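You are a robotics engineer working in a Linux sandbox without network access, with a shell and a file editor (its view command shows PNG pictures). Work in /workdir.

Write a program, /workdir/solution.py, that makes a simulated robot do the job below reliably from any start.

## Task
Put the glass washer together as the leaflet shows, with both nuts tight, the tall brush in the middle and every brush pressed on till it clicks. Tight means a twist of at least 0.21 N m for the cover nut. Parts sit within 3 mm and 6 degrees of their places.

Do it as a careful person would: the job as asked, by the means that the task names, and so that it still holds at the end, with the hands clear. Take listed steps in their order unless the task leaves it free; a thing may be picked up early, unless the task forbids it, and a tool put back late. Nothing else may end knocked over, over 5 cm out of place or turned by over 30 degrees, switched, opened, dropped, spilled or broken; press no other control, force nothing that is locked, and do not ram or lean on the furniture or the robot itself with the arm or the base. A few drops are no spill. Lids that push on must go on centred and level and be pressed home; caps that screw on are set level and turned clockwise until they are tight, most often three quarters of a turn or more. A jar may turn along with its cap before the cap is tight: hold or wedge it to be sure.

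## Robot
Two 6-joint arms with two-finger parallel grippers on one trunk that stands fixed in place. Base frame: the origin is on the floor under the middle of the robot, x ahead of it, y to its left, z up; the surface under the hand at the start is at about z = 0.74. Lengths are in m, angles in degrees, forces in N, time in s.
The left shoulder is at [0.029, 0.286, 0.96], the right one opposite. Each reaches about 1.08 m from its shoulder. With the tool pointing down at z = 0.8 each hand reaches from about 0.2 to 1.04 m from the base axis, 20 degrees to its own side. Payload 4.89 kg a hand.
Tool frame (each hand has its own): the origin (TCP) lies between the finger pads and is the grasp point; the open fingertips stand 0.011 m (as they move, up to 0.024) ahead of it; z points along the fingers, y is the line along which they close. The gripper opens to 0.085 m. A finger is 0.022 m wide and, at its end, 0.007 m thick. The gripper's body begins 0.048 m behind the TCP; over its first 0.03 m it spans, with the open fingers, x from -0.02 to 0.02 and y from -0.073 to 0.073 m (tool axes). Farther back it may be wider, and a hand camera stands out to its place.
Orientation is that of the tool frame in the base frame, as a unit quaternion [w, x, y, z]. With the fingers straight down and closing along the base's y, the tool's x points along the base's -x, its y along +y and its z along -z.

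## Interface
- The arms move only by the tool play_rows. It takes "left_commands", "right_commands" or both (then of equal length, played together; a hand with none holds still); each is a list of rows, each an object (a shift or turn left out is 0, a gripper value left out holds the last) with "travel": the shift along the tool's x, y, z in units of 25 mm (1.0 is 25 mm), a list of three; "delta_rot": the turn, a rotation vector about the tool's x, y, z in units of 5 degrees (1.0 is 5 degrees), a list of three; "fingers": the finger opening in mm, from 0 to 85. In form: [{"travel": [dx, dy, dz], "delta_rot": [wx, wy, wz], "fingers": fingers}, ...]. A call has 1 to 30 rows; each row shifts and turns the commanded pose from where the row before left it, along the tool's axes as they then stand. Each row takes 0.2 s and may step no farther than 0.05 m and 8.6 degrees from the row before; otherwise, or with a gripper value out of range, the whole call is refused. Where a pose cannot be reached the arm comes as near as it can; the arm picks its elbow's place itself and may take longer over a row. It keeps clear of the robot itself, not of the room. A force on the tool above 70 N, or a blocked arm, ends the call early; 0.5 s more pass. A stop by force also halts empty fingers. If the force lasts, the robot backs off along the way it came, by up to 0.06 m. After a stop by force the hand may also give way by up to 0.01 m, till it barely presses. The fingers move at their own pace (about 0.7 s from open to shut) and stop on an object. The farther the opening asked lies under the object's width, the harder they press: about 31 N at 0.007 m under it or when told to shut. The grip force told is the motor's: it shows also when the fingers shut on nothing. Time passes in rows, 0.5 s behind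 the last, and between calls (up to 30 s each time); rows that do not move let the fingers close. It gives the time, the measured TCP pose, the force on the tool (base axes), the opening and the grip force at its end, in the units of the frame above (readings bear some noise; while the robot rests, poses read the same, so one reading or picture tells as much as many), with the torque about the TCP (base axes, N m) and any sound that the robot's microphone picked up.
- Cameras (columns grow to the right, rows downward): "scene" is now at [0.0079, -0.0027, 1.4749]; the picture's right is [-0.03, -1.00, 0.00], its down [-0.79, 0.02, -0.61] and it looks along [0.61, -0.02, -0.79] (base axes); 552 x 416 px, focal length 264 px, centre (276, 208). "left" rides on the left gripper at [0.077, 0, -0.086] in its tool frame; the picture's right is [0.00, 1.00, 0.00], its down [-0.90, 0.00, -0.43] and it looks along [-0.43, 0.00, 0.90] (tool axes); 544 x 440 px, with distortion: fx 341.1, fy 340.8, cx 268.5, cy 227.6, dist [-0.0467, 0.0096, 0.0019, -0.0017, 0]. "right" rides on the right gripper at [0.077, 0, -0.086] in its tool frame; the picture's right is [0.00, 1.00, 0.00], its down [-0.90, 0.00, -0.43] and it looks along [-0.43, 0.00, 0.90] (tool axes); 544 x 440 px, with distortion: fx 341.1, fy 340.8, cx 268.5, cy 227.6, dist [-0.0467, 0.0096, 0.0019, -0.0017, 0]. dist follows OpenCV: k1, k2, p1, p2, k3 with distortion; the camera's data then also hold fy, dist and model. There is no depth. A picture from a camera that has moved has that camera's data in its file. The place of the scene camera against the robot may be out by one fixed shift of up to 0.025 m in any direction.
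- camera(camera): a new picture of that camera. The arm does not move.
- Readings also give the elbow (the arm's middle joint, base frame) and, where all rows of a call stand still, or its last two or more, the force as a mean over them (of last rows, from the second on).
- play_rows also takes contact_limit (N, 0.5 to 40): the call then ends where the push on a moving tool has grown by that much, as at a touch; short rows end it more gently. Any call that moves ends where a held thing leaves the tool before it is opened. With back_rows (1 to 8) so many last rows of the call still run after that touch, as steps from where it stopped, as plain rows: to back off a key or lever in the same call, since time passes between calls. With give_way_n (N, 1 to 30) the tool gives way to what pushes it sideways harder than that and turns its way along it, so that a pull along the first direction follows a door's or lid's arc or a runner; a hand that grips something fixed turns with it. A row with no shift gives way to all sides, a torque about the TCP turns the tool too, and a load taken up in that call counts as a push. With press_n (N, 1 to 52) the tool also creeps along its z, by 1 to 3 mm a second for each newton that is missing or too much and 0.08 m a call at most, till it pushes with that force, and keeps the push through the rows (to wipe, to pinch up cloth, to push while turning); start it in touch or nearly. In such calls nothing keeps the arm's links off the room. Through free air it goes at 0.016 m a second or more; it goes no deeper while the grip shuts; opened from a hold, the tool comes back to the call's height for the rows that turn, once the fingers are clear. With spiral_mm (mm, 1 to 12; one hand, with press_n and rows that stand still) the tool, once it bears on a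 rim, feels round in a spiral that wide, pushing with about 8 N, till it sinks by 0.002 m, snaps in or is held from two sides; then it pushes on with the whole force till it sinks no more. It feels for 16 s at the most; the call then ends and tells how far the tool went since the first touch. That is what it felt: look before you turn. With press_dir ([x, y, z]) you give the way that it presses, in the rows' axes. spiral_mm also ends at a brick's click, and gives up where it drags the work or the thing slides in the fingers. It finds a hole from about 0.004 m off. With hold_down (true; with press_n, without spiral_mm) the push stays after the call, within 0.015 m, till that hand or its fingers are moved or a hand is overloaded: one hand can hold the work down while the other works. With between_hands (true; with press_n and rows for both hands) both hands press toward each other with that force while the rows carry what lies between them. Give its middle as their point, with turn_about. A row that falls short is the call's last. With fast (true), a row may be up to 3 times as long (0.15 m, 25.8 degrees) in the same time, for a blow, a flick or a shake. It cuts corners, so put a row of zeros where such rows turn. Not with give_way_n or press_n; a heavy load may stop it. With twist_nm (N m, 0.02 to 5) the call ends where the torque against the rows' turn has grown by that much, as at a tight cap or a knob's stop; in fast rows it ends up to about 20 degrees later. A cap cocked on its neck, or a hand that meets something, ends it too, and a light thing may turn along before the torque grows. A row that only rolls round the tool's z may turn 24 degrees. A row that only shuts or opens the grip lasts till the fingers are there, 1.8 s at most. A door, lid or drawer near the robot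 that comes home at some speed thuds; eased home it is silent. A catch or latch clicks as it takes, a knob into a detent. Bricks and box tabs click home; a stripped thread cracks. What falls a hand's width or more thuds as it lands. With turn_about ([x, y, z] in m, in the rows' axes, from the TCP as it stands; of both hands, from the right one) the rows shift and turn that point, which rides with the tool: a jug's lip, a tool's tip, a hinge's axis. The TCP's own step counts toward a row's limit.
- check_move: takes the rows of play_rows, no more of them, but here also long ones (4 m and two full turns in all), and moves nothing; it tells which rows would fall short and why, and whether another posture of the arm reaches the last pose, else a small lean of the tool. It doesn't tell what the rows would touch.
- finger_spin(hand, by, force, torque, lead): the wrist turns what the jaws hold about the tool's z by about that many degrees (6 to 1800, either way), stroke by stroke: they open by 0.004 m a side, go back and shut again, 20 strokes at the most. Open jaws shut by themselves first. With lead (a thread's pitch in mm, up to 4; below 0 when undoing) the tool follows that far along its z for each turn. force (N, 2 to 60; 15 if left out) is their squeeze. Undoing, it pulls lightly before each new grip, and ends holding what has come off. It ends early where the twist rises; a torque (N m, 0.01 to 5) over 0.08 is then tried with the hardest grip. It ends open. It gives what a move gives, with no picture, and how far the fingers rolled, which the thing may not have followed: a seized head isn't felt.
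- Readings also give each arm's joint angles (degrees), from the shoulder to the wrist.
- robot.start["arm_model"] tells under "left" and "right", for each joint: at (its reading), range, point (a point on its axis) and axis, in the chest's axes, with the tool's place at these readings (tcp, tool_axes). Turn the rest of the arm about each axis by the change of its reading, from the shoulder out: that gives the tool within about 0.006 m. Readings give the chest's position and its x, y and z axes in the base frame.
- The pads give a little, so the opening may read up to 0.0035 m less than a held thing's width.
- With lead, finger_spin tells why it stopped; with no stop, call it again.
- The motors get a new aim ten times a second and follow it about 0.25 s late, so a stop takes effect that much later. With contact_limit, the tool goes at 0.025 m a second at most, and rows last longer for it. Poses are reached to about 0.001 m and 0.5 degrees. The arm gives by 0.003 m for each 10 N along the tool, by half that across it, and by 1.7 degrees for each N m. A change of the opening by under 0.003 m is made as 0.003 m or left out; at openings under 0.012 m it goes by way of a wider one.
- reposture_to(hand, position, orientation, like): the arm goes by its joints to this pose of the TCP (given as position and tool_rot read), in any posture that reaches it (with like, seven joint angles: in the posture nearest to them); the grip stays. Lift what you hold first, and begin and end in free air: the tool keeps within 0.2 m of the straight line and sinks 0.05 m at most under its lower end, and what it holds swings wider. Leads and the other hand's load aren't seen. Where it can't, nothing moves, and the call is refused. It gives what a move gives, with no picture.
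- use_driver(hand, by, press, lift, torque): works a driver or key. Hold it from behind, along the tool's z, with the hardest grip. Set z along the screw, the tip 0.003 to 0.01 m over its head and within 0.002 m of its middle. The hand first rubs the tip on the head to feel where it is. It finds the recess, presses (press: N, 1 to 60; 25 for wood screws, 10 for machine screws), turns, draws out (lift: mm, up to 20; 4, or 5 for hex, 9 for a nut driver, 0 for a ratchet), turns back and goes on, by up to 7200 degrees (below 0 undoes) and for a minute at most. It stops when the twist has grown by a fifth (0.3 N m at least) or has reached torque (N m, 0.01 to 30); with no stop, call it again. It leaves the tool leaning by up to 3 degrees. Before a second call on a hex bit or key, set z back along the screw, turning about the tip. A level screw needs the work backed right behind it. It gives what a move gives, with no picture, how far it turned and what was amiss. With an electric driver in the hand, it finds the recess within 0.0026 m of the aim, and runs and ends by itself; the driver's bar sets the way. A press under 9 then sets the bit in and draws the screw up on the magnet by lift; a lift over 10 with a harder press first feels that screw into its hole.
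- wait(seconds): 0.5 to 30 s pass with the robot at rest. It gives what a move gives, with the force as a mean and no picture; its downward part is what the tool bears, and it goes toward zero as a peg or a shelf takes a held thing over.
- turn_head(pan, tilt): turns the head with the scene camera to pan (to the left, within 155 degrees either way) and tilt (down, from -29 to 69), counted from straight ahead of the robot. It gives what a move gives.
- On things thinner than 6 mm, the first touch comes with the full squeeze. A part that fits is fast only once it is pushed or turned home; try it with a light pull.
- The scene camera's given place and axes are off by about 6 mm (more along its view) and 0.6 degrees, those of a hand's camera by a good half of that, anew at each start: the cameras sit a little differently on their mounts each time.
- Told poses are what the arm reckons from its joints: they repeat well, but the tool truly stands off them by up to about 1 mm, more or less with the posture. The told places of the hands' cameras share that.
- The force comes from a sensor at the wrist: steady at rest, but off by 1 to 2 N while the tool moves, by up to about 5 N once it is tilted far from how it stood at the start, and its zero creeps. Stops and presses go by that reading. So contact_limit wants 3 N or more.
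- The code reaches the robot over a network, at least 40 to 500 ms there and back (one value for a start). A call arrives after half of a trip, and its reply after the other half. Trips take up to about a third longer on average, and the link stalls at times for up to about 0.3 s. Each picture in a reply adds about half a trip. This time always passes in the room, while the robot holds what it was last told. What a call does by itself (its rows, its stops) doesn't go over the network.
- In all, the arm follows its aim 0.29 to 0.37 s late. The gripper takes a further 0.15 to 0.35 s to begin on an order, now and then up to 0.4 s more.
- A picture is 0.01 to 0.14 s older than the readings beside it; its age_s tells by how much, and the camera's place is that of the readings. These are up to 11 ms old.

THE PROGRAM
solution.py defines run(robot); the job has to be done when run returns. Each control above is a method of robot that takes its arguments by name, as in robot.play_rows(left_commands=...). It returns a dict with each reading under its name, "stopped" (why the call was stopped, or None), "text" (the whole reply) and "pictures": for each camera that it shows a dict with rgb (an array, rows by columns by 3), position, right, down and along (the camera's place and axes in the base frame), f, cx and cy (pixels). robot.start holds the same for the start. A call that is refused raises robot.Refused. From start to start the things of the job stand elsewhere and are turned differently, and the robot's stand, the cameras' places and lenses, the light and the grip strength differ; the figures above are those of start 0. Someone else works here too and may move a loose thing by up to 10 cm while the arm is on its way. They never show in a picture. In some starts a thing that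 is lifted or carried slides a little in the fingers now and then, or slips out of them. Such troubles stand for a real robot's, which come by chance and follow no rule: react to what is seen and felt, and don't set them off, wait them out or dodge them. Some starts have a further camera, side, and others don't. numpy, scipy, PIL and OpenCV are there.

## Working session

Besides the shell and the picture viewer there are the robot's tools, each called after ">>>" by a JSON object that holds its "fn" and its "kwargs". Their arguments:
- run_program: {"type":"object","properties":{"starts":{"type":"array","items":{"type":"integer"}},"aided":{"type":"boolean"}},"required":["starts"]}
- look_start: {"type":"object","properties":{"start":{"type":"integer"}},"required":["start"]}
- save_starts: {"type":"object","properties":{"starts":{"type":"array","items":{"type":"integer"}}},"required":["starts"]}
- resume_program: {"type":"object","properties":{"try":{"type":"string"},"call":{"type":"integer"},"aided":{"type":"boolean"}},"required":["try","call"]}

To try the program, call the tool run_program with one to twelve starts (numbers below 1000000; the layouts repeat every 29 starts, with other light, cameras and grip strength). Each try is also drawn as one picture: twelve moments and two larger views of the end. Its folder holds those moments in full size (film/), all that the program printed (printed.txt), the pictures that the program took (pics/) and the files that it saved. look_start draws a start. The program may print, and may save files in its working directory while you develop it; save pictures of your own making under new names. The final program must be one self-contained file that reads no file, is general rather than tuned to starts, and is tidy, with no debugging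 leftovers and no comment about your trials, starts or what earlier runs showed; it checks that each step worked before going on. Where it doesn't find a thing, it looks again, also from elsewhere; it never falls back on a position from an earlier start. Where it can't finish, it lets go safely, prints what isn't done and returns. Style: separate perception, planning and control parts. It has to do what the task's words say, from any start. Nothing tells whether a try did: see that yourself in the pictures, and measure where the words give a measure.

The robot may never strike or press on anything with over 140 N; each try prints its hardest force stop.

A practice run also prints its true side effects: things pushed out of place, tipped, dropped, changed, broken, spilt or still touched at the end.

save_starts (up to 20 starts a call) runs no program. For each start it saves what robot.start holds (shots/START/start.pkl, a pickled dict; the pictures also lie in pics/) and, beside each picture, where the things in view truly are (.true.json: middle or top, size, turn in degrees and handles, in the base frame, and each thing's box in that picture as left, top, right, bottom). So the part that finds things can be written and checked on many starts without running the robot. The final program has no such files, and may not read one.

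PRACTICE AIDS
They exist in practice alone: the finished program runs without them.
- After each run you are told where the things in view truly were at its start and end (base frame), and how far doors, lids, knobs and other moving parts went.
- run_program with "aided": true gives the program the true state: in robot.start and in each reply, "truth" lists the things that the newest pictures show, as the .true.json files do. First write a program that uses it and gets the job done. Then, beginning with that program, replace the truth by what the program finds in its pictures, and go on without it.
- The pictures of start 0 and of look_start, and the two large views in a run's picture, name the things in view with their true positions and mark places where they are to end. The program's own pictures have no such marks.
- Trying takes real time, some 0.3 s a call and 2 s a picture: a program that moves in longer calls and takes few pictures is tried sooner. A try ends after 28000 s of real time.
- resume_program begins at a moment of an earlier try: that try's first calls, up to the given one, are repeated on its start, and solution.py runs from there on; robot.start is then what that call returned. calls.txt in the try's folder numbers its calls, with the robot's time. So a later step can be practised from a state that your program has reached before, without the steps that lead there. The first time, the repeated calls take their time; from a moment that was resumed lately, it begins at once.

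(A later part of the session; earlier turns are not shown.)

```bash
cd /workdir; cat src/p2_perception.py src/p2b_search.py
```

```text
# ======================================================================================
# Perception
# ======================================================================================

# For each paint: the mix of red, green and blue in which it stands out, and the least
# step in that mix, as a share of the brightness, that counts as its edge.
PAINTS = {"teal": ((-1.0, 0.5, 0.5), 0.12), "cream": ((0.0, 1.0, 0.0), 0.05),
          "yellow": ((0.5, 0.5, -1.0), 0.20), "black": ((0.0, -0.5, -0.5), 0.25)}
EDGE_STEP = 0.0046      # outlines are sampled at the pitch of the gears' teeth


def told_camera(picture):
    u, _, vt = np.linalg.svd(np.array([picture["right"], picture["down"], picture["along"]]).T)
    return Frame(picture["position"], u @ vt)


class Mount:
    """What is learnt about one hand camera: how it sits on the hand, and its colour cast."""

    def __init__(self, picture, tool):
        self.on_tool = tool.inverse @ told_camera(picture)
        self.error = np.zeros(6)
        self.white = np.ones(3)

    def balance(self, views):
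        """Takes the commonest near-grey colour in the views, the table's, for grey."""
        pixels = np.vstack([cv2.blur(v.rgb, (5, 5))[~v.hidden][::7] for v in views]).astype(float)
        pixels = pixels[(pixels.min(axis=1) > 70) & (pixels.max(axis=1) < 245)]
        tints = np.log(pixels / pixels[:, 1:2])
        grey = np.zeros(3)
        for width in (0.3, 0.12, 0.06):
            near = np.abs(tints - grey).max(axis=1) < width
            grey = np.median(tints[near], axis=0) if near.any() else grey
        self.white = np.exp(grey)


@dataclass
class Edges:
    """Points on a thing's outline, in its frame, and where a picture shows them."""
    points: np.ndarray
    normals: np.ndarray
    pixels: np.ndarray
    slack: np.ndarray           # in pixels: how closely the two can be expected to agree
    found: np.ndarray
    seen: float


class View:
    """One picture from a hand camera."""

    def __init__(self, picture, mount, gap):
        self.rgb, self.mount, self.gap = np.asarray(picture["rgb"]), mount, gap
        self.told = told_camera(picture)
        self.focal = np.array([picture["f"], picture["fy"]])
        self.centre = np.array([picture["cx"], picture["cy"]])
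        self.distortion = picture["dist"]

    @property
    def camera(self):
        return self.told.nudged(self.mount.error)

    @property
    def tool(self):
        return self.told @ self.mount.on_tool.inverse

    def project(self, points, camera=None):
        """Pixels and depths."""
        local = (camera or self.camera).inverse(points)
        depth = np.maximum(local[..., 2], 0.01)
        x, y = np.clip(np.moveaxis(local[..., :2], -1, 0) / depth, -3, 3)
        k1, k2, p1, p2, k3 = self.distortion
        r2 = np.minimum(x * x + y * y, 2.0)
        gain = 1 + r2 * (k1 + r2 * (k2 + r2 * k3))
        bent = np.stack([x * gain + 2 * p1 * x * y + p2 * (r2 + 2 * x * x),
                         y * gain + 2 * p2 * x * y + p1 * (r2 + 2 * y * y)], axis=-1)
        return bent * self.focal + self.centre, depth

    def silhouette(self, solids, margin=0):
        mask = np.zeros(self.rgb.shape[:2], np.uint8)
        camera = self.camera
        for solid in solids:
            pixels, depth = self.project(solid, camera)
            if depth.max() > 0.01:
                hull = cv2.convexHull(np.round(pixels).astype(np.int32))
                cv2.fillConvexPoly(mask, hull, 1)
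                cv2.polylines(mask, [hull], True, 1, 2 * margin + 1)
        return mask > 0

    @cached_property
    def hidden(self):
        """Where the picture tells nothing: behind the fingers, and where it is washed out."""
        fingers = self.silhouette([self.tool(solid) for solid in [*finger_solids(self.gap), PALM]], 5)
        return fingers | ndimage.minimum_filter(self.rgb.min(axis=2) > 245, 9)

    @staticmethod
    def sample(image, pixels, outside=0):
        maps = np.ascontiguousarray(pixels, np.float32).reshape(len(pixels), -1, 2)
        values = cv2.remap(image.astype(np.float32, copy=False), maps, None, cv2.INTER_LINEAR,
                           borderValue=(outside,) * 4)
        return values.reshape(pixels.shape[:-1] + image.shape[2:])

    @cached_property
    def colours(self):
        return (self.rgb / self.mount.white).astype(np.float32)

    @cached_property
    def painted(self):
        """For each paint, the pixels that have it."""
        red, green, blue = np.moveaxis(cv2.GaussianBlur(self.colours, (0, 0), 1.0) + 4, -1, 0)
        grey = (np.abs(red / green - 1) < 0.06) & (np.abs(blue / green - 1) < 0.06)
        plain = ndimage.minimum_filter(green, 21) > 0.8 * ndimage.maximum_filter(green, 21)
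        table = self._level(green, grey & plain & ~self.hidden & (green > 0.35 * np.percentile(green, 75)))
        warmth = 1 - 2 * blue / (red + green)
        return {"teal": (red < 0.76 * green) & (green > 0.25 * table),
                "yellow": (warmth > 0.45) & (green - blue > 0.35 * table),
                "black": green + blue < 0.9 * table,
                "cream": (red / table + 2 * warmth > 1.27) & (warmth < 0.3) & (red > table),
                "red": (red > 1.8 * green) & (red > 0.35 * table)}

    @staticmethod
    def _level(brightness, chosen):
        """The brightness of the chosen pixels, spread smoothly over the whole picture."""
        def spread(values, width):
            coarse = cv2.resize(values.astype(np.float32), None, fx=1 / 8, fy=1 / 8,
                                interpolation=cv2.INTER_AREA)
            return cv2.GaussianBlur(coarse, (0, 0), width) + 0.02 * cv2.GaussianBlur(coarse, (0, 0), 4 * width)
        level = (spread(brightness * chosen, 3) + 1e-6 * np.median(brightness)) / (spread(chosen, 3) + 1e-6)
        return cv2.resize(level, brightness.shape[::-1])

    def _loops(self, thing):
        """The thing's outlines as closed lines in its frame; 1 for an outer one, -1 for a hole."""
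        for face in thing.shape.faces:
            local = (self.camera.inverse @ thing.frame)(face)
            flat = (1000 * local[:, :2] / np.maximum(local[:, 2:], 0.01)).astype(np.float32)
            yield face[cv2.convexHull(flat, returnPoints=False).ravel()], 1, face
        for x, y, radius in thing.shape.holes:
            face = thing.shape.faces[0]
            yield circle(radius, face[:, 2].max(), (x, y)), -1, face

    def _outline(self, thing, covered):
        """The outline points that can show, the outward normals there, and their share of all."""
        points, normals, spans, total = [], [], [], 0
        for loop, sign, face in self._loops(thing):
            loop = np.vstack([loop, loop[:1]])
            pixels, depth = self.project(thing.frame(loop))
            lengths = np.linalg.norm(np.diff(pixels, axis=0), axis=1) * depth[1:] / self.focal[0]
            along = np.r_[0, np.cumsum(lengths)]
            marks = np.linspace(0, along[-1], 2 * int(np.clip(along[-1] / EDGE_STEP, 16, 200)) + 1)
            samples = np.stack([np.interp(marks, along, loop[:, k]) for k in range(3)], axis=1)
            shown = self.project(thing.frame(samples))[0]
            span = np.diff(shown[::2], axis=0)
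            normal = unit(span[:, ::-1] * [1, -1] + 1e-9)
            normal *= sign * np.sign(np.sum(normal * (shown[1::2] - shown.mean(axis=0))))
            others = [thing.frame(other) for other in thing.shape.faces if other is not face]
            probes = shown[1::2, None] + normal[:, None] * np.array([[-2.0], [3.0]])
            free = self.sample(covered | self.silhouette(others), probes, outside=1).max(axis=1) == 0
            points.append(samples[1::2][free]), normals.append(normal[free]), spans.append(span[free])
            total += len(free)
        points = np.vstack(points)
        return points, np.vstack(normals), np.vstack(spans), len(points) / total

    def edges(self, thing, reach, covered):
        """Looks for the thing's edges within that reach of where they are expected."""
        points, normals, spans, seen = self._outline(thing, covered)
        if len(points) < 3:
            return None
        pixels, depth = self.project(thing.frame(points))
        scale = self.focal[0] / np.median(depth)
        blur = np.hypot(0.8, thing.shape.rough * scale)
        reach = max(reach * scale, 2.0)
        offsets = np.arange(-np.ceil(reach + 3 * blur), np.ceil(reach + 3 * blur) + 0.1, 0.5)
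        grid = (pixels[:, None, None] + normals[:, None, None] * offsets[:, None, None]
                + spans[:, None, None] * np.linspace(-0.4, 0.4, 5)[:, None])
        colours = self.sample(self.colours, np.clip(grid, 0, np.array(self.rgb.shape[1::-1]) - 1)).mean(axis=2)
        mix, least = PAINTS[thing.shape.paint]
        drop = -ndimage.gaussian_filter1d(colours @ mix, 2 * blur, order=1, mode="nearest") * 5 * blur
        blocked = ndimage.maximum_filter1d(self.sample(covered, grid[:, :, 2], outside=1), 5) > 0
        peaks = (drop == ndimage.maximum_filter1d(drop, 3)) & ~blocked & (np.abs(offsets) <= reach)
        best = np.argmax(peaks * drop * np.exp(-0.5 * (offsets / reach) ** 2), axis=1).clip(1, len(offsets) - 2)
        rows = np.arange(len(best))
        before, top, after = (drop[rows, best + k] for k in (-1, 0, 1))
        shift = offsets[best] + 0.25 * (after - before) / np.maximum(2 * top - before - after, 1e-6)
        brightness = ndimage.maximum_filter1d(colours[..., 1], int(8 * blur))[rows, best]
        found = peaks[rows, best] & (top > least * (brightness + 10))
        slack = np.full(len(points), np.hypot(0.5, 0.35 * thing.shape.rough * scale))
        return Edges(points, normals, pixels + normals * (shift * found)[:, None], slack, found, seen)


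def misfit(view, edges, frame, camera=None):
    """How far the outline lies from the edges in the picture, in units of their slack."""
    pixels = view.project(frame(edges.points), camera)[0]
    return (np.sum((pixels - edges.pixels) * edges.normals, axis=1) / edges.slack)[edges.found]


def robust_step(residuals, start, spread, tolerance):
    """Parameters that make the residuals small, each held toward 0 within its spread."""
    spread = np.asarray(spread, float)
    free = np.flatnonzero(spread)
    here = residuals(start)
    slopes = np.stack([(residuals(start + 1e-5 * np.eye(len(start))[k]) - here) / 1e-5 * spread[k]
                       for k in free], axis=1)
    step = np.zeros(len(free))
    for width in tolerance * np.array([4, 3, 2, 1.5, 1, 1]):
        weighted = slopes.T / (1 + ((here + slopes @ step) / width) ** 2)
        step = -np.linalg.solve(weighted @ slopes + np.eye(len(free)), weighted @ here + start[free] / spread[free])
    result = start.copy()
    result[free] += step * spread[free]
    return result


ON_TABLE = (0.02, 0.02, 0, 0, 0, 0.2)       # how a thing may move: shifts, then turns in radians


def fit(guess, views, others=(), spread=ON_TABLE, about=None, reach=0.012):
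    """The thing moved, in the axes of the frame `about`, till its outline matches the views."""
    about = about or Frame(guess.middle)
    relative = about.inverse @ guess.frame
    solids = [solid for other in others for solid in other.solids]
    covered = [view.hidden | view.silhouette(solids, 1) for view in views]
    change, thing = np.zeros(6), Thing(guess.shape, guess.frame)
    for span in (reach, reach / 2, reach / 4, 0.002):
        looks = [(view, view.edges(thing, max(span, 0.002), mask)) for view, mask in zip(views, covered)]
        looks = [(view, edges) for view, edges in looks if edges is not None]
        if sum(edges.found.sum() for _, edges in looks) < 6:
            return Thing(guess.shape, guess.frame, 0.0, sum(edges.seen for _, edges in looks))

        def residuals(trial):
            return np.concatenate([misfit(view, edges, about.nudged(trial) @ relative) for view, edges in looks])
        change = robust_step(residuals, change, spread, max(1.0, span / 0.003))
        thing.frame = about.nudged(change) @ relative
    thing.score = np.sum(np.abs(residuals(change)) < 3.5) / sum(len(edges.points) for _, edges in looks)
    thing.seen = sum(edges.seen for _, edges in looks)
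    return thing


def calibrate(mount, base, views):
    """Finds how the camera sits on its hand, and the base, from views of the base all round."""
    spread = [0.02, 0.02, 0, 0, 0, 0.1, 0.004, 0.004, 0.004, 0.01, 0.01, 0.01]
    change = np.r_[np.zeros(6), mount.error]
    for reach in (0.012, 0.006, 0.003, 0.002, 0.002):
        thing = Thing(BASE, base.frame.nudged(change[:6]))
        looks = [(view, view.edges(thing, reach, view.hidden)) for view in views]

        def residuals(trial):
            return np.concatenate([misfit(view, edges, base.frame.nudged(trial[:6]), view.told.nudged(trial[6:]))
                                   for view, edges in looks if edges is not None])
        change = robust_step(residuals, change, spread, max(1.0, reach / 0.003))
        mount.error = change[6:]
    return fit(Thing(BASE, base.frame.nudged(change[:6])), views, reach=0.002)


def with_studs_found(base, views):
    """The base turned so that its x runs through the studs, which its outline does not tell."""
    def steel_share(frame):
        tips = frame([[x, y, z] for x, y in STUDS for z in (0.049, 0.051, 0.053)])
        votes = []
        for view in views:
            pixels = view.project(tips)[0]
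            on_base = view.silhouette([frame(BASE.faces[0])]) & ~view.hidden
            votes += list(view.sample(view.painted["teal"], pixels)[view.sample(on_base, pixels) == 1] < 0.5)
        return np.mean(votes) if votes else 0.5
    frame = max((base.frame, base.frame @ upright(0, 0, 0, 90)), key=steel_share)
    return Thing(BASE, frame, base.score, base.seen)


# --------------------------------------------------------------------------------------
# Searching: the views are laid onto a level grid, and footprints are matched against it.
# --------------------------------------------------------------------------------------

CELL = 0.004
GRID = np.stack(np.meshgrid(np.arange(0.10, 1.20, CELL), np.arange(-0.85, 0.85, CELL), indexing="ij"), axis=-1)


@dataclass
class Stance:
    """A way in which a shape can rest on the table."""
    shape: Shape
    frame: Frame                # over the middle of the footprint, from the table's top
    footprint: np.ndarray
    level: float                # the height at which the footprint shows
    yaws: tuple = (0,)
    alike: tuple = (0,)         # turns that leave the footprint as it is, but not the thing


def stances():
    flat, square = Frame([0, 0, 0]), range(0, 90, 6)
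    yield Stance(LEAFLET, Frame([-0.006, 0, 0]), box((-0.004, 0.004), (-0.21, 0.21), [0]), 0.0, range(-40, 41, 2))
    yield Stance(BASE, flat, BASE.faces[0], 0.016, square)
    yield Stance(COVER, flat, COVER.faces[0], 0.004, square, (0, 90))
    yield Stance(GEAR, flat, circle(0.034), 0.010)
    yield Stance(NUT, flat, circle(0.014), 0.012)
    for brush in BRUSHES:
        lying = Frame([-brush.height / 2, 0, BRUSH_RADIUS], turn("y", 90))
        footprint = box((0.005 - brush.height / 2, brush.height / 2 - 0.005), (-0.025, 0.025), [0])
        yield Stance(brush, lying, footprint, BRUSH_RADIUS, range(0, 180, 12), (0, 180))
        yield Stance(brush, flat, circle(0.024), 0.45 * brush.height)


def paint_map(views, paint, z, others):
    """For each cell at that height: 1 if the views show the paint there, -1 if not, 0 if unseen."""
    points = np.dstack([GRID, np.full(GRID.shape[:2], z)])
    solids = [solid for other in others for solid in other.solids]
    votes, count = 0, 0
    for view in views:
        pixels = view.project(points)[0]
        shown = ~(view.hidden | view.silhouette(solids))
        votes = votes + view.sample(shown * (2.0 * view.painted[paint] - 1), pixels)
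        count = count + view.sample(shown, pixels)
    return votes / np.maximum(count, 1)


def footprint_template(footprint, yaw):
    half = int(np.linalg.norm(footprint[:, :2], axis=1).max() / CELL) + 6
    corners = (footprint @ turn("z", yaw).T)[:, 1::-1] / CELL + half
    inside = np.zeros((2 * half + 1,) * 2, np.uint8)
    cv2.fillConvexPoly(inside, cv2.convexHull(np.round(corners * 16).astype(np.int32)), 1, shift=4)
    distance = ndimage.distance_transform_edt(1 - inside)
    around = (distance > 1) & (distance <= 4)
    return (inside / inside.sum() - around / around.sum()).astype(np.float32) / 2


def proposals(stance, views, others):
    """Rough guesses at where things rest in that stance, the likeliest first."""
    evidence = paint_map(views, stance.shape.paint, TABLE + stance.level, others)
    matches = np.array([cv2.filter2D(evidence, -1, footprint_template(stance.footprint, yaw),
                                     borderType=cv2.BORDER_CONSTANT) for yaw in stance.yaws])
    best = matches.max(axis=0)
    peaks = np.argwhere((best > 0.3) & (best == ndimage.maximum_filter(best, 9)))
    for i, j in sorted(peaks, key=lambda peak: -best[tuple(peak)])[:KIT[stance.shape] + 5]:
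        for extra in stance.alike:
            place = upright(*GRID[i, j], TABLE, stance.yaws[matches[:, i, j].argmax()] + extra)
            yield Thing(stance.shape, place @ stance.frame)


def overlapping(one, other):
    """Whether the middle of either lies within the other's footprint."""
    def covers(thing, point):
        hull = cv2.convexHull(np.vstack(thing.solids)[:, :2].astype(np.float32))
        return cv2.pointPolygonTest(hull, tuple(map(float, point[:2])), True) > -0.005
    return covers(one, other.middle) or covers(other, one.middle)


def believable(thing):
    return thing.score > 0.6 and thing.seen > 0.35


def fit_by_hand(guess, views, others):
    """Views are fitted together only where they agree: from one hand, with its camera calibrated."""
    groups = {}
    for view in views:
        groups.setdefault(view.mount if view.mount.error.any() else view, []).append(view)
    reach = 0.03 if guess.shape is LEAFLET else 0.012
    fits = [fit(guess, group, others, reach=reach) for group in groups.values()]
    seen = sum(thing.seen for thing in fits)
    score = sum(thing.score * thing.seen for thing in fits) / max(seen, 1e-9)
    return Thing(guess.shape, max(fits, key=lambda thing: thing.score * thing.seen).frame, score, seen)


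def search(shapes, views, others=()):
    """The things of those shapes that the views show, apart from the others, the surest first."""
    fitted = [fit_by_hand(guess, views, others) for stance in stances() if stance.shape in shapes
              for guess in proposals(stance, views, others)]
    found = []
    for thing in sorted(filter(believable, fitted), key=lambda t: -t.score * t.seen / (t.seen + 0.15)):
        if not any(overlapping(thing, other) for other in [*found, *others]):
            found.append(thing)
    return found


def take_stock(views, known=()):
    """The kit's things that the views show, beyond the known ones. Each kind found masks the next."""
    things = list(known)
    for shapes in ([LEAFLET], [BASE, COVER], BRUSHES, [GEAR], [NUT]):
        def wanting(shape):
            return sum(thing.shape is shape for thing in things) < KIT[shape]
        for thing in search([shape for shape in shapes if wanting(shape)], views, things):
            if wanting(thing.shape):
                things.append(thing)
    return things[len(known):]
```

```bash
cd /workdir; cat src/p3_planning.py src/p4_control.py
```

```text
# ======================================================================================
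# Planning
# ======================================================================================

class Arm:
    """The kinematics of one arm, from the robot's own model."""
    LINK_RADIUS = 0.055

    def __init__(self, start, side):
        model = start["arm_model"][side]
        chest = Frame(start["chest position"], np.array(start["chest axes"]).T)
        self.points = chest(model["point"])
        self.axes = np.array(model["axis"]) @ chest.axes.T
        self.tool = chest @ Frame(model["tcp"], np.array(model["tool_axes"]).T)
        self.yaw = pose_of(self.tool, 0.0)[3]
        self.limits = np.radians(np.array(model["range"]).T - model["at"])
        self.moving = self.axes.any(axis=1)
        self.readings = np.array(model["at"])

    def rough_yaw(self, readings):
        """The tool's yaw at these joint readings, good enough to count its whole turns."""
        return self.yaw + self.axes[[0, -1], 2] @ (readings - self.readings)[[0, -1]]

    def _forward(self, angles):
        """Joint places, joint axes, tool places and tool axes for rows of joint turns."""
        rotation, shift = np.tile(np.eye(3), (len(angles), 1, 1)), np.zeros((len(angles), 3))
        places, axes = [], []
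        for point, axis, angle in zip(self.points, self.axes, angles.T):
            places.append(rotation @ point + shift), axes.append(rotation @ axis)
            rotation = rotation @ Rotation.from_rotvec(np.outer(angle, axis)).as_matrix()
            shift = places[-1] - rotation @ point
        return np.stack(places, 1), np.stack(axes, 1), rotation @ self.tool.origin + shift, rotation @ self.tool.axes

    def solve(self, poses):
        """For each pose: whether the arm reaches it, and points along its forearm and wrist."""
        wanted = np.array([tool_frame(p).axes for p in poses])
        angles = np.zeros((len(poses), len(self.points)))
        angles[:, -1] = np.radians(poses[:, 3] - self.yaw) * self.axes[-1, 2]
        for _ in range(14):
            places, axes, tool, tool_axes = self._forward(angles)
            error = np.c_[poses[:, :3] - tool, Rotation.from_matrix(wanted @ tool_axes.swapaxes(1, 2)).as_rotvec()]
            slopes = np.concatenate([np.cross(axes, tool[:, None] - places), axes], axis=2)
            step = slopes @ np.linalg.solve(slopes.swapaxes(1, 2) @ slopes + 1e-4 * np.eye(6), error[..., None])
            angles += step[..., 0] / np.maximum(np.abs(step).max(axis=1) / 0.4, 1)
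        spare = np.minimum(angles - self.limits[0], self.limits[1] - angles)[:, self.moving]
        reached = (np.abs(error).max(axis=1) < 0.001) & (spare.min(axis=1) > np.radians(1.5))
        joints = np.concatenate([places[:, 3:6], (tool - 0.24 * tool_axes[..., 2])[:, None]], axis=1)
        links = np.linspace(joints[:, :-1], joints[:, 1:], 8, axis=2)
        return reached, links.reshape(len(poses), -1, 3)


class Space:
    """The room that an arm has among the things about."""
    AMPLE = 0.03

    def __init__(self, arm, points):
        self.arm, self.tree = arm, cKDTree(points)

    def _distance(self, points, limit):
        return np.minimum(self.tree.query(points, distance_upper_bound=limit)[0], limit).min(axis=-1)

    def room(self, poses, gap, load=None):
        """For each pose, how near the arm, the hand and its load come to a thing; -1 if out of reach."""
        poses = np.asarray(poses)
        reached, links = self.arm.solve(poses)
        body = hand_points(round(gap, 3))
        body = body if load is None else np.vstack([body, load.points[::3]])
        room = self._distance(links, self.AMPLE + Arm.LINK_RADIUS) - Arm.LINK_RADIUS
        return np.array([min(arm_room, self._distance(tool_frame(p)(body), self.AMPLE)) if ok else -1.0
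                         for p, ok, arm_room in zip(poses, reached, room)])

    def best(self, options, gap, least=0.002):
        """Of (cost, poses, choice) options, the choice with the best balance of room and cost."""
        best, best_merit = None, -np.inf
        for cost, poses, choice in sorted(options, key=lambda option: option[0]):
            if -cost <= best_merit:
                break
            room = self.room(poses, gap).min()
            merit = min(room / 0.015 - 1, 0) - cost
            if room > least and merit > best_merit:
                best, best_merit = choice, merit
        return best, best_merit

    def route(self, start, goal, gap, load=None):
        """Waypoints: up, across at the lowest clear height, and down. Corners are held for a row."""
        count = int(max(np.linalg.norm(goal[:2] - start[:2]) / 0.02, np.abs(goal[3:] - start[3:]).max() / 12)) + 2
        heights = np.arange(max(start[2], goal[2]), 1.25, 0.025)
        rooms = []
        for z in heights:
            rooms.append(self.room(np.linspace(at_height(start, z), at_height(goal, z), count), gap, load).min())
            if rooms[-1] > 0.022:
                break
        z = heights[np.argmax(rooms)]
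        rise = 2 * [at_height(start, z)] if z > start[2] + 0.002 else []
        sink = 2 * [at_height(goal, z)] if z > goal[2] + 0.002 else []
        return [*rise, *sink, goal]


@dataclass
class Grip:
    """How a hand takes a thing: it comes down from `above` with the fingers at `opening`."""
    pose: np.ndarray
    width: float
    opening: float
    rise: float

    @property
    def above(self):
        return raised(self.pose, self.rise)

    @property
    def way(self):
        return np.linspace(self.pose, self.above, 4)


def lies(thing):
    return thing.frame.tilt > 45


def whole_turns(yaw, period=360):
    """The angles like this one that a wrist may have."""
    return [angle for angle in wrap(yaw, period) + period * np.arange(-2, 3) if abs(angle) < 250]


YAWS = np.arange(-195, 196, 15)
AXIAL_GRIPS = {GEAR: (0.037, 0.018, 0.040, 0.060), NUT: (0.0265, 0.029, 0.046, 0.060),     # height, width,
               TALL_BRUSH: (0.133, 0.052, 0.072, 0.060), SHORT_BRUSH: (0.093, 0.052, 0.072, 0.060)}   # opening, rise
SIDE_GRIP = 0.070       # a lying brush is taken this far from its top, which leaves the top free


def grips(thing):
    """The ways to take a thing from the table, each with a cost."""
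    if thing.shape is COVER:
        for rib, yaw in product((-0.07, 0.07), whole_turns(thing.frame.yaw, 180)):
            yield abs(yaw) / 900, Grip(pose(thing.frame([0, rib, 0.031]), yaw), 0.012, 0.034, 0.09)
    elif lies(thing):
        for shift, skew, opening in product((0, 0.012, 0.024), (0, -4, 4, -7, 7), (0.072, 0.062)):
            place = thing.frame([0, 0, thing.shape.height - SIDE_GRIP - shift]) + [0, 0, 0.002]
            for yaw in whole_turns(heading(thing.frame.axes[:, 2]) + skew):
                yield 5 * shift + abs(skew) / 25 + 10 * (0.072 - opening), Grip(pose(place, yaw), 0.052, opening, 0.075)
    else:
        height, *rest = AXIAL_GRIPS[thing.shape]
        for yaw in YAWS:
            yield abs(yaw) / 900, Grip(pose(thing.frame([0, 0, height]), yaw), *rest)


def placing_pose(load, seat, yaw):
    """The tool pose near that yaw that sets the load, given in the tool's frame, upright on the seat."""
    axes = tool_frame(pose([0, 0, 0], yaw)).axes
    axes = Rotation.align_vectors([[0, 0, 1]], [axes @ load.frame.axes[:, 2]])[0].as_matrix() @ axes
    if load.shape is COVER:
        axes = turn("z", wrap(seat.yaw - heading(axes @ load.frame.axes[:, 0]), 180)) @ axes
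    return pose_of(Frame(seat.origin - axes @ load.frame.origin, axes), yaw)


def placing_yaws(load, seat):
    if load.shape is COVER:
        return whole_turns(placing_pose(load, seat, 0.0)[3], 180)
    return YAWS


def handover_poses(giver_side, load, place):
    """The giver holds the brush slanting up toward the taker, who takes it by its top."""
    sign = SIDES[giver_side]
    giving = pose(place, -90 * sign, 45)
    top = (tool_frame(giving) @ load.frame)([0, 0, AXIAL_GRIPS[load.shape][0]])
    return giving, pose(top, 0, 0, 45 * sign)

# ======================================================================================
# Control
# ======================================================================================

class Trouble(Exception):
    """A step went wrong in a way that looking again and retrying may mend."""


class Hand:
    """One arm with its gripper and camera.

    Rows continue from the commanded pose, which the robot does not report. `aim` is the
    estimate of it, kept true by the measured pose after each move.
    """
    ROW_SHIFT, ROW_TURN, CALL_ROWS = 0.045, 8.0, 30
    GIVE = 0.0004       # how far the aim lies beyond the tool for each newton of push

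    def __init__(self, robot, side):
        self.robot, self.side = robot, side
        self.reading = robot.start
        self.arm = Arm(robot.start, side)
        self.aim = self.measured
        self.mount = Mount(robot.start["pictures"][side], tool_frame(self.aim))
        self.load = None        # the thing held, in the tool's frame

    @property
    def measured(self):
        w, x, y, z = self.reading[f"{self.side}_tool_rot"]
        axes = Rotation.from_quat([x, y, z, w]).as_matrix()
        near_yaw = self.arm.rough_yaw(self.reading[f"{self.side}_joint angles"])
        return pose_of(Frame(self.reading[f"{self.side}_position"], axes), near_yaw)

    @property
    def gap(self):
        return self.reading[f"{self.side}_finger_gap"]

    @property
    def force(self):
        return np.array(self.reading[f"{self.side}_force"])

    @property
    def torque(self):
        return np.array(self.reading[f"{self.side}_wrist_torque"])

    @property
    def stop(self):
        return self.reading["stopped"] or ""

    @property
    def heard(self):
        return self.reading.get("heard") or ""

    def holds(self, width):
        squeezing = self.reading[f"{self.side}_grasp_force"] > 8
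        return squeezing and width - 0.004 < self.gap < width + 0.003

    def look(self):
        picture = self.robot.camera(camera=self.side)["pictures"][self.side]
        return View(picture, self.mount, self.gap)

    def _play(self, rows, **options):
        self.reading = self.robot.play_rows(**{f"{self.side}_commands": rows}, **options)

    def _steps(self, waypoints, pace):
        steps, last = [], self.aim
        for goal in waypoints:
            count = max(np.linalg.norm(goal[:3] - last[:3]) / self.ROW_SHIFT,
                        np.abs(goal[3:] - last[3:]).sum() / self.ROW_TURN, 1e-6) / pace
            steps += list(np.linspace(last, goal, int(np.ceil(count)) + 1)[1:])
            last = goal
        return steps

    def _rows(self, steps):
        frames = [tool_frame(p) for p in [self.aim, *steps]]
        changes = [a.inverse @ b for a, b in zip(frames, frames[1:])]
        return [{"travel": (c.origin / 0.025).tolist(),
                 "delta_rot": (Rotation.from_matrix(c.axes).as_rotvec(degrees=True) / 5).tolist()}
                for c in changes]

    def _follow(self, waypoints, fingers=None, pace=1.0, **options):
        """Plays the way through the waypoints. Tells whether it got to the end."""
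        steps = self._steps(waypoints, pace)
        for first in range(0, len(steps), self.CALL_ROWS):
            part = steps[first:first + self.CALL_ROWS]
            rows = self._rows(part)
            if fingers is not None and first == 0:
                rows[0]["fingers"] = fingers * 1000
            self._play(rows, **options)
            if self.stop or "out of reach" in self.reading["text"]:
                self.aim = self.measured
                return False
            self.aim = part[-1]
        return True

    def move(self, *waypoints, fingers=None, pace=1.0, tolerance=0.004):
        """Goes through free air, and mends the end pose if it is off by more than the tolerance."""
        for _ in range(3):
            if not self._follow(waypoints, fingers, pace):
                raise Trouble(f"the {self.side} hand did not get there: {self.stop or 'out of reach'}")
            error = self.measured - self.aim
            shift, angle = np.linalg.norm(error[:3]), np.abs(error[3:]).max()
            self.aim = self.aim + error * np.repeat([1 if shift > 0.0013 else 0.35,
                                                     1 if angle > 0.7 else 0.35], 3)
            if shift < tolerance and angle < 0.7:
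                return
            waypoints, fingers = waypoints[-1:], None

    def feel_to(self, goal, limit=5.0):
        """Goes slowly in a straight line. Tells whether it touched something on the way."""
        start = self.aim
        if self._follow([goal], contact_limit=limit):
            return False
        if "force on the tool changed" not in self.stop:
            raise Trouble(f"the {self.side} hand was stopped: {self.stop or 'out of reach'}")
        way = goal - start
        self.aim = start + way * np.dot(self.measured[:3] - start[:3], way[:3]) / np.dot(way[:3], way[:3])
        return True

    def set_fingers(self, opening):
        self._play([{"fingers": float(np.clip(opening, 0, OPEN)) * 1000}])

    def grip(self, width):
        """Shuts the fingers firmly on a thing that wide. Tells whether they hold it."""
        self.set_fingers(width - 0.010)
        return self.holds(width)

    def press(self, force, rows=3, spiral=None):
        """Presses along the fingers, feeling round for a hole if a spiral's width is given."""
        self._play([{}] * rows, press_n=force, **({"spiral_mm": spiral * 1000} if spiral else {}))
        self.aim = self.measured if self.stop else advanced(self.measured, self.GIVE * force)

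    def ease(self):
        """Takes the push off the tool."""
        push = -self.force @ tool_frame(self.aim).axes[:, 2]
        if push > 2:
            self._follow([advanced(self.aim, -self.GIVE * (push - 1))])

    def screw(self, degrees, torque, pitch):
        """Turns what is between the fingers clockwise. Tells whether that torque was reached."""
        self.reading = self.robot.finger_spin(hand=self.side, by=degrees, force=15, torque=torque, lead=pitch * 1000)
        self.aim = self.measured
        return "rose to the torque" in self.stop
```

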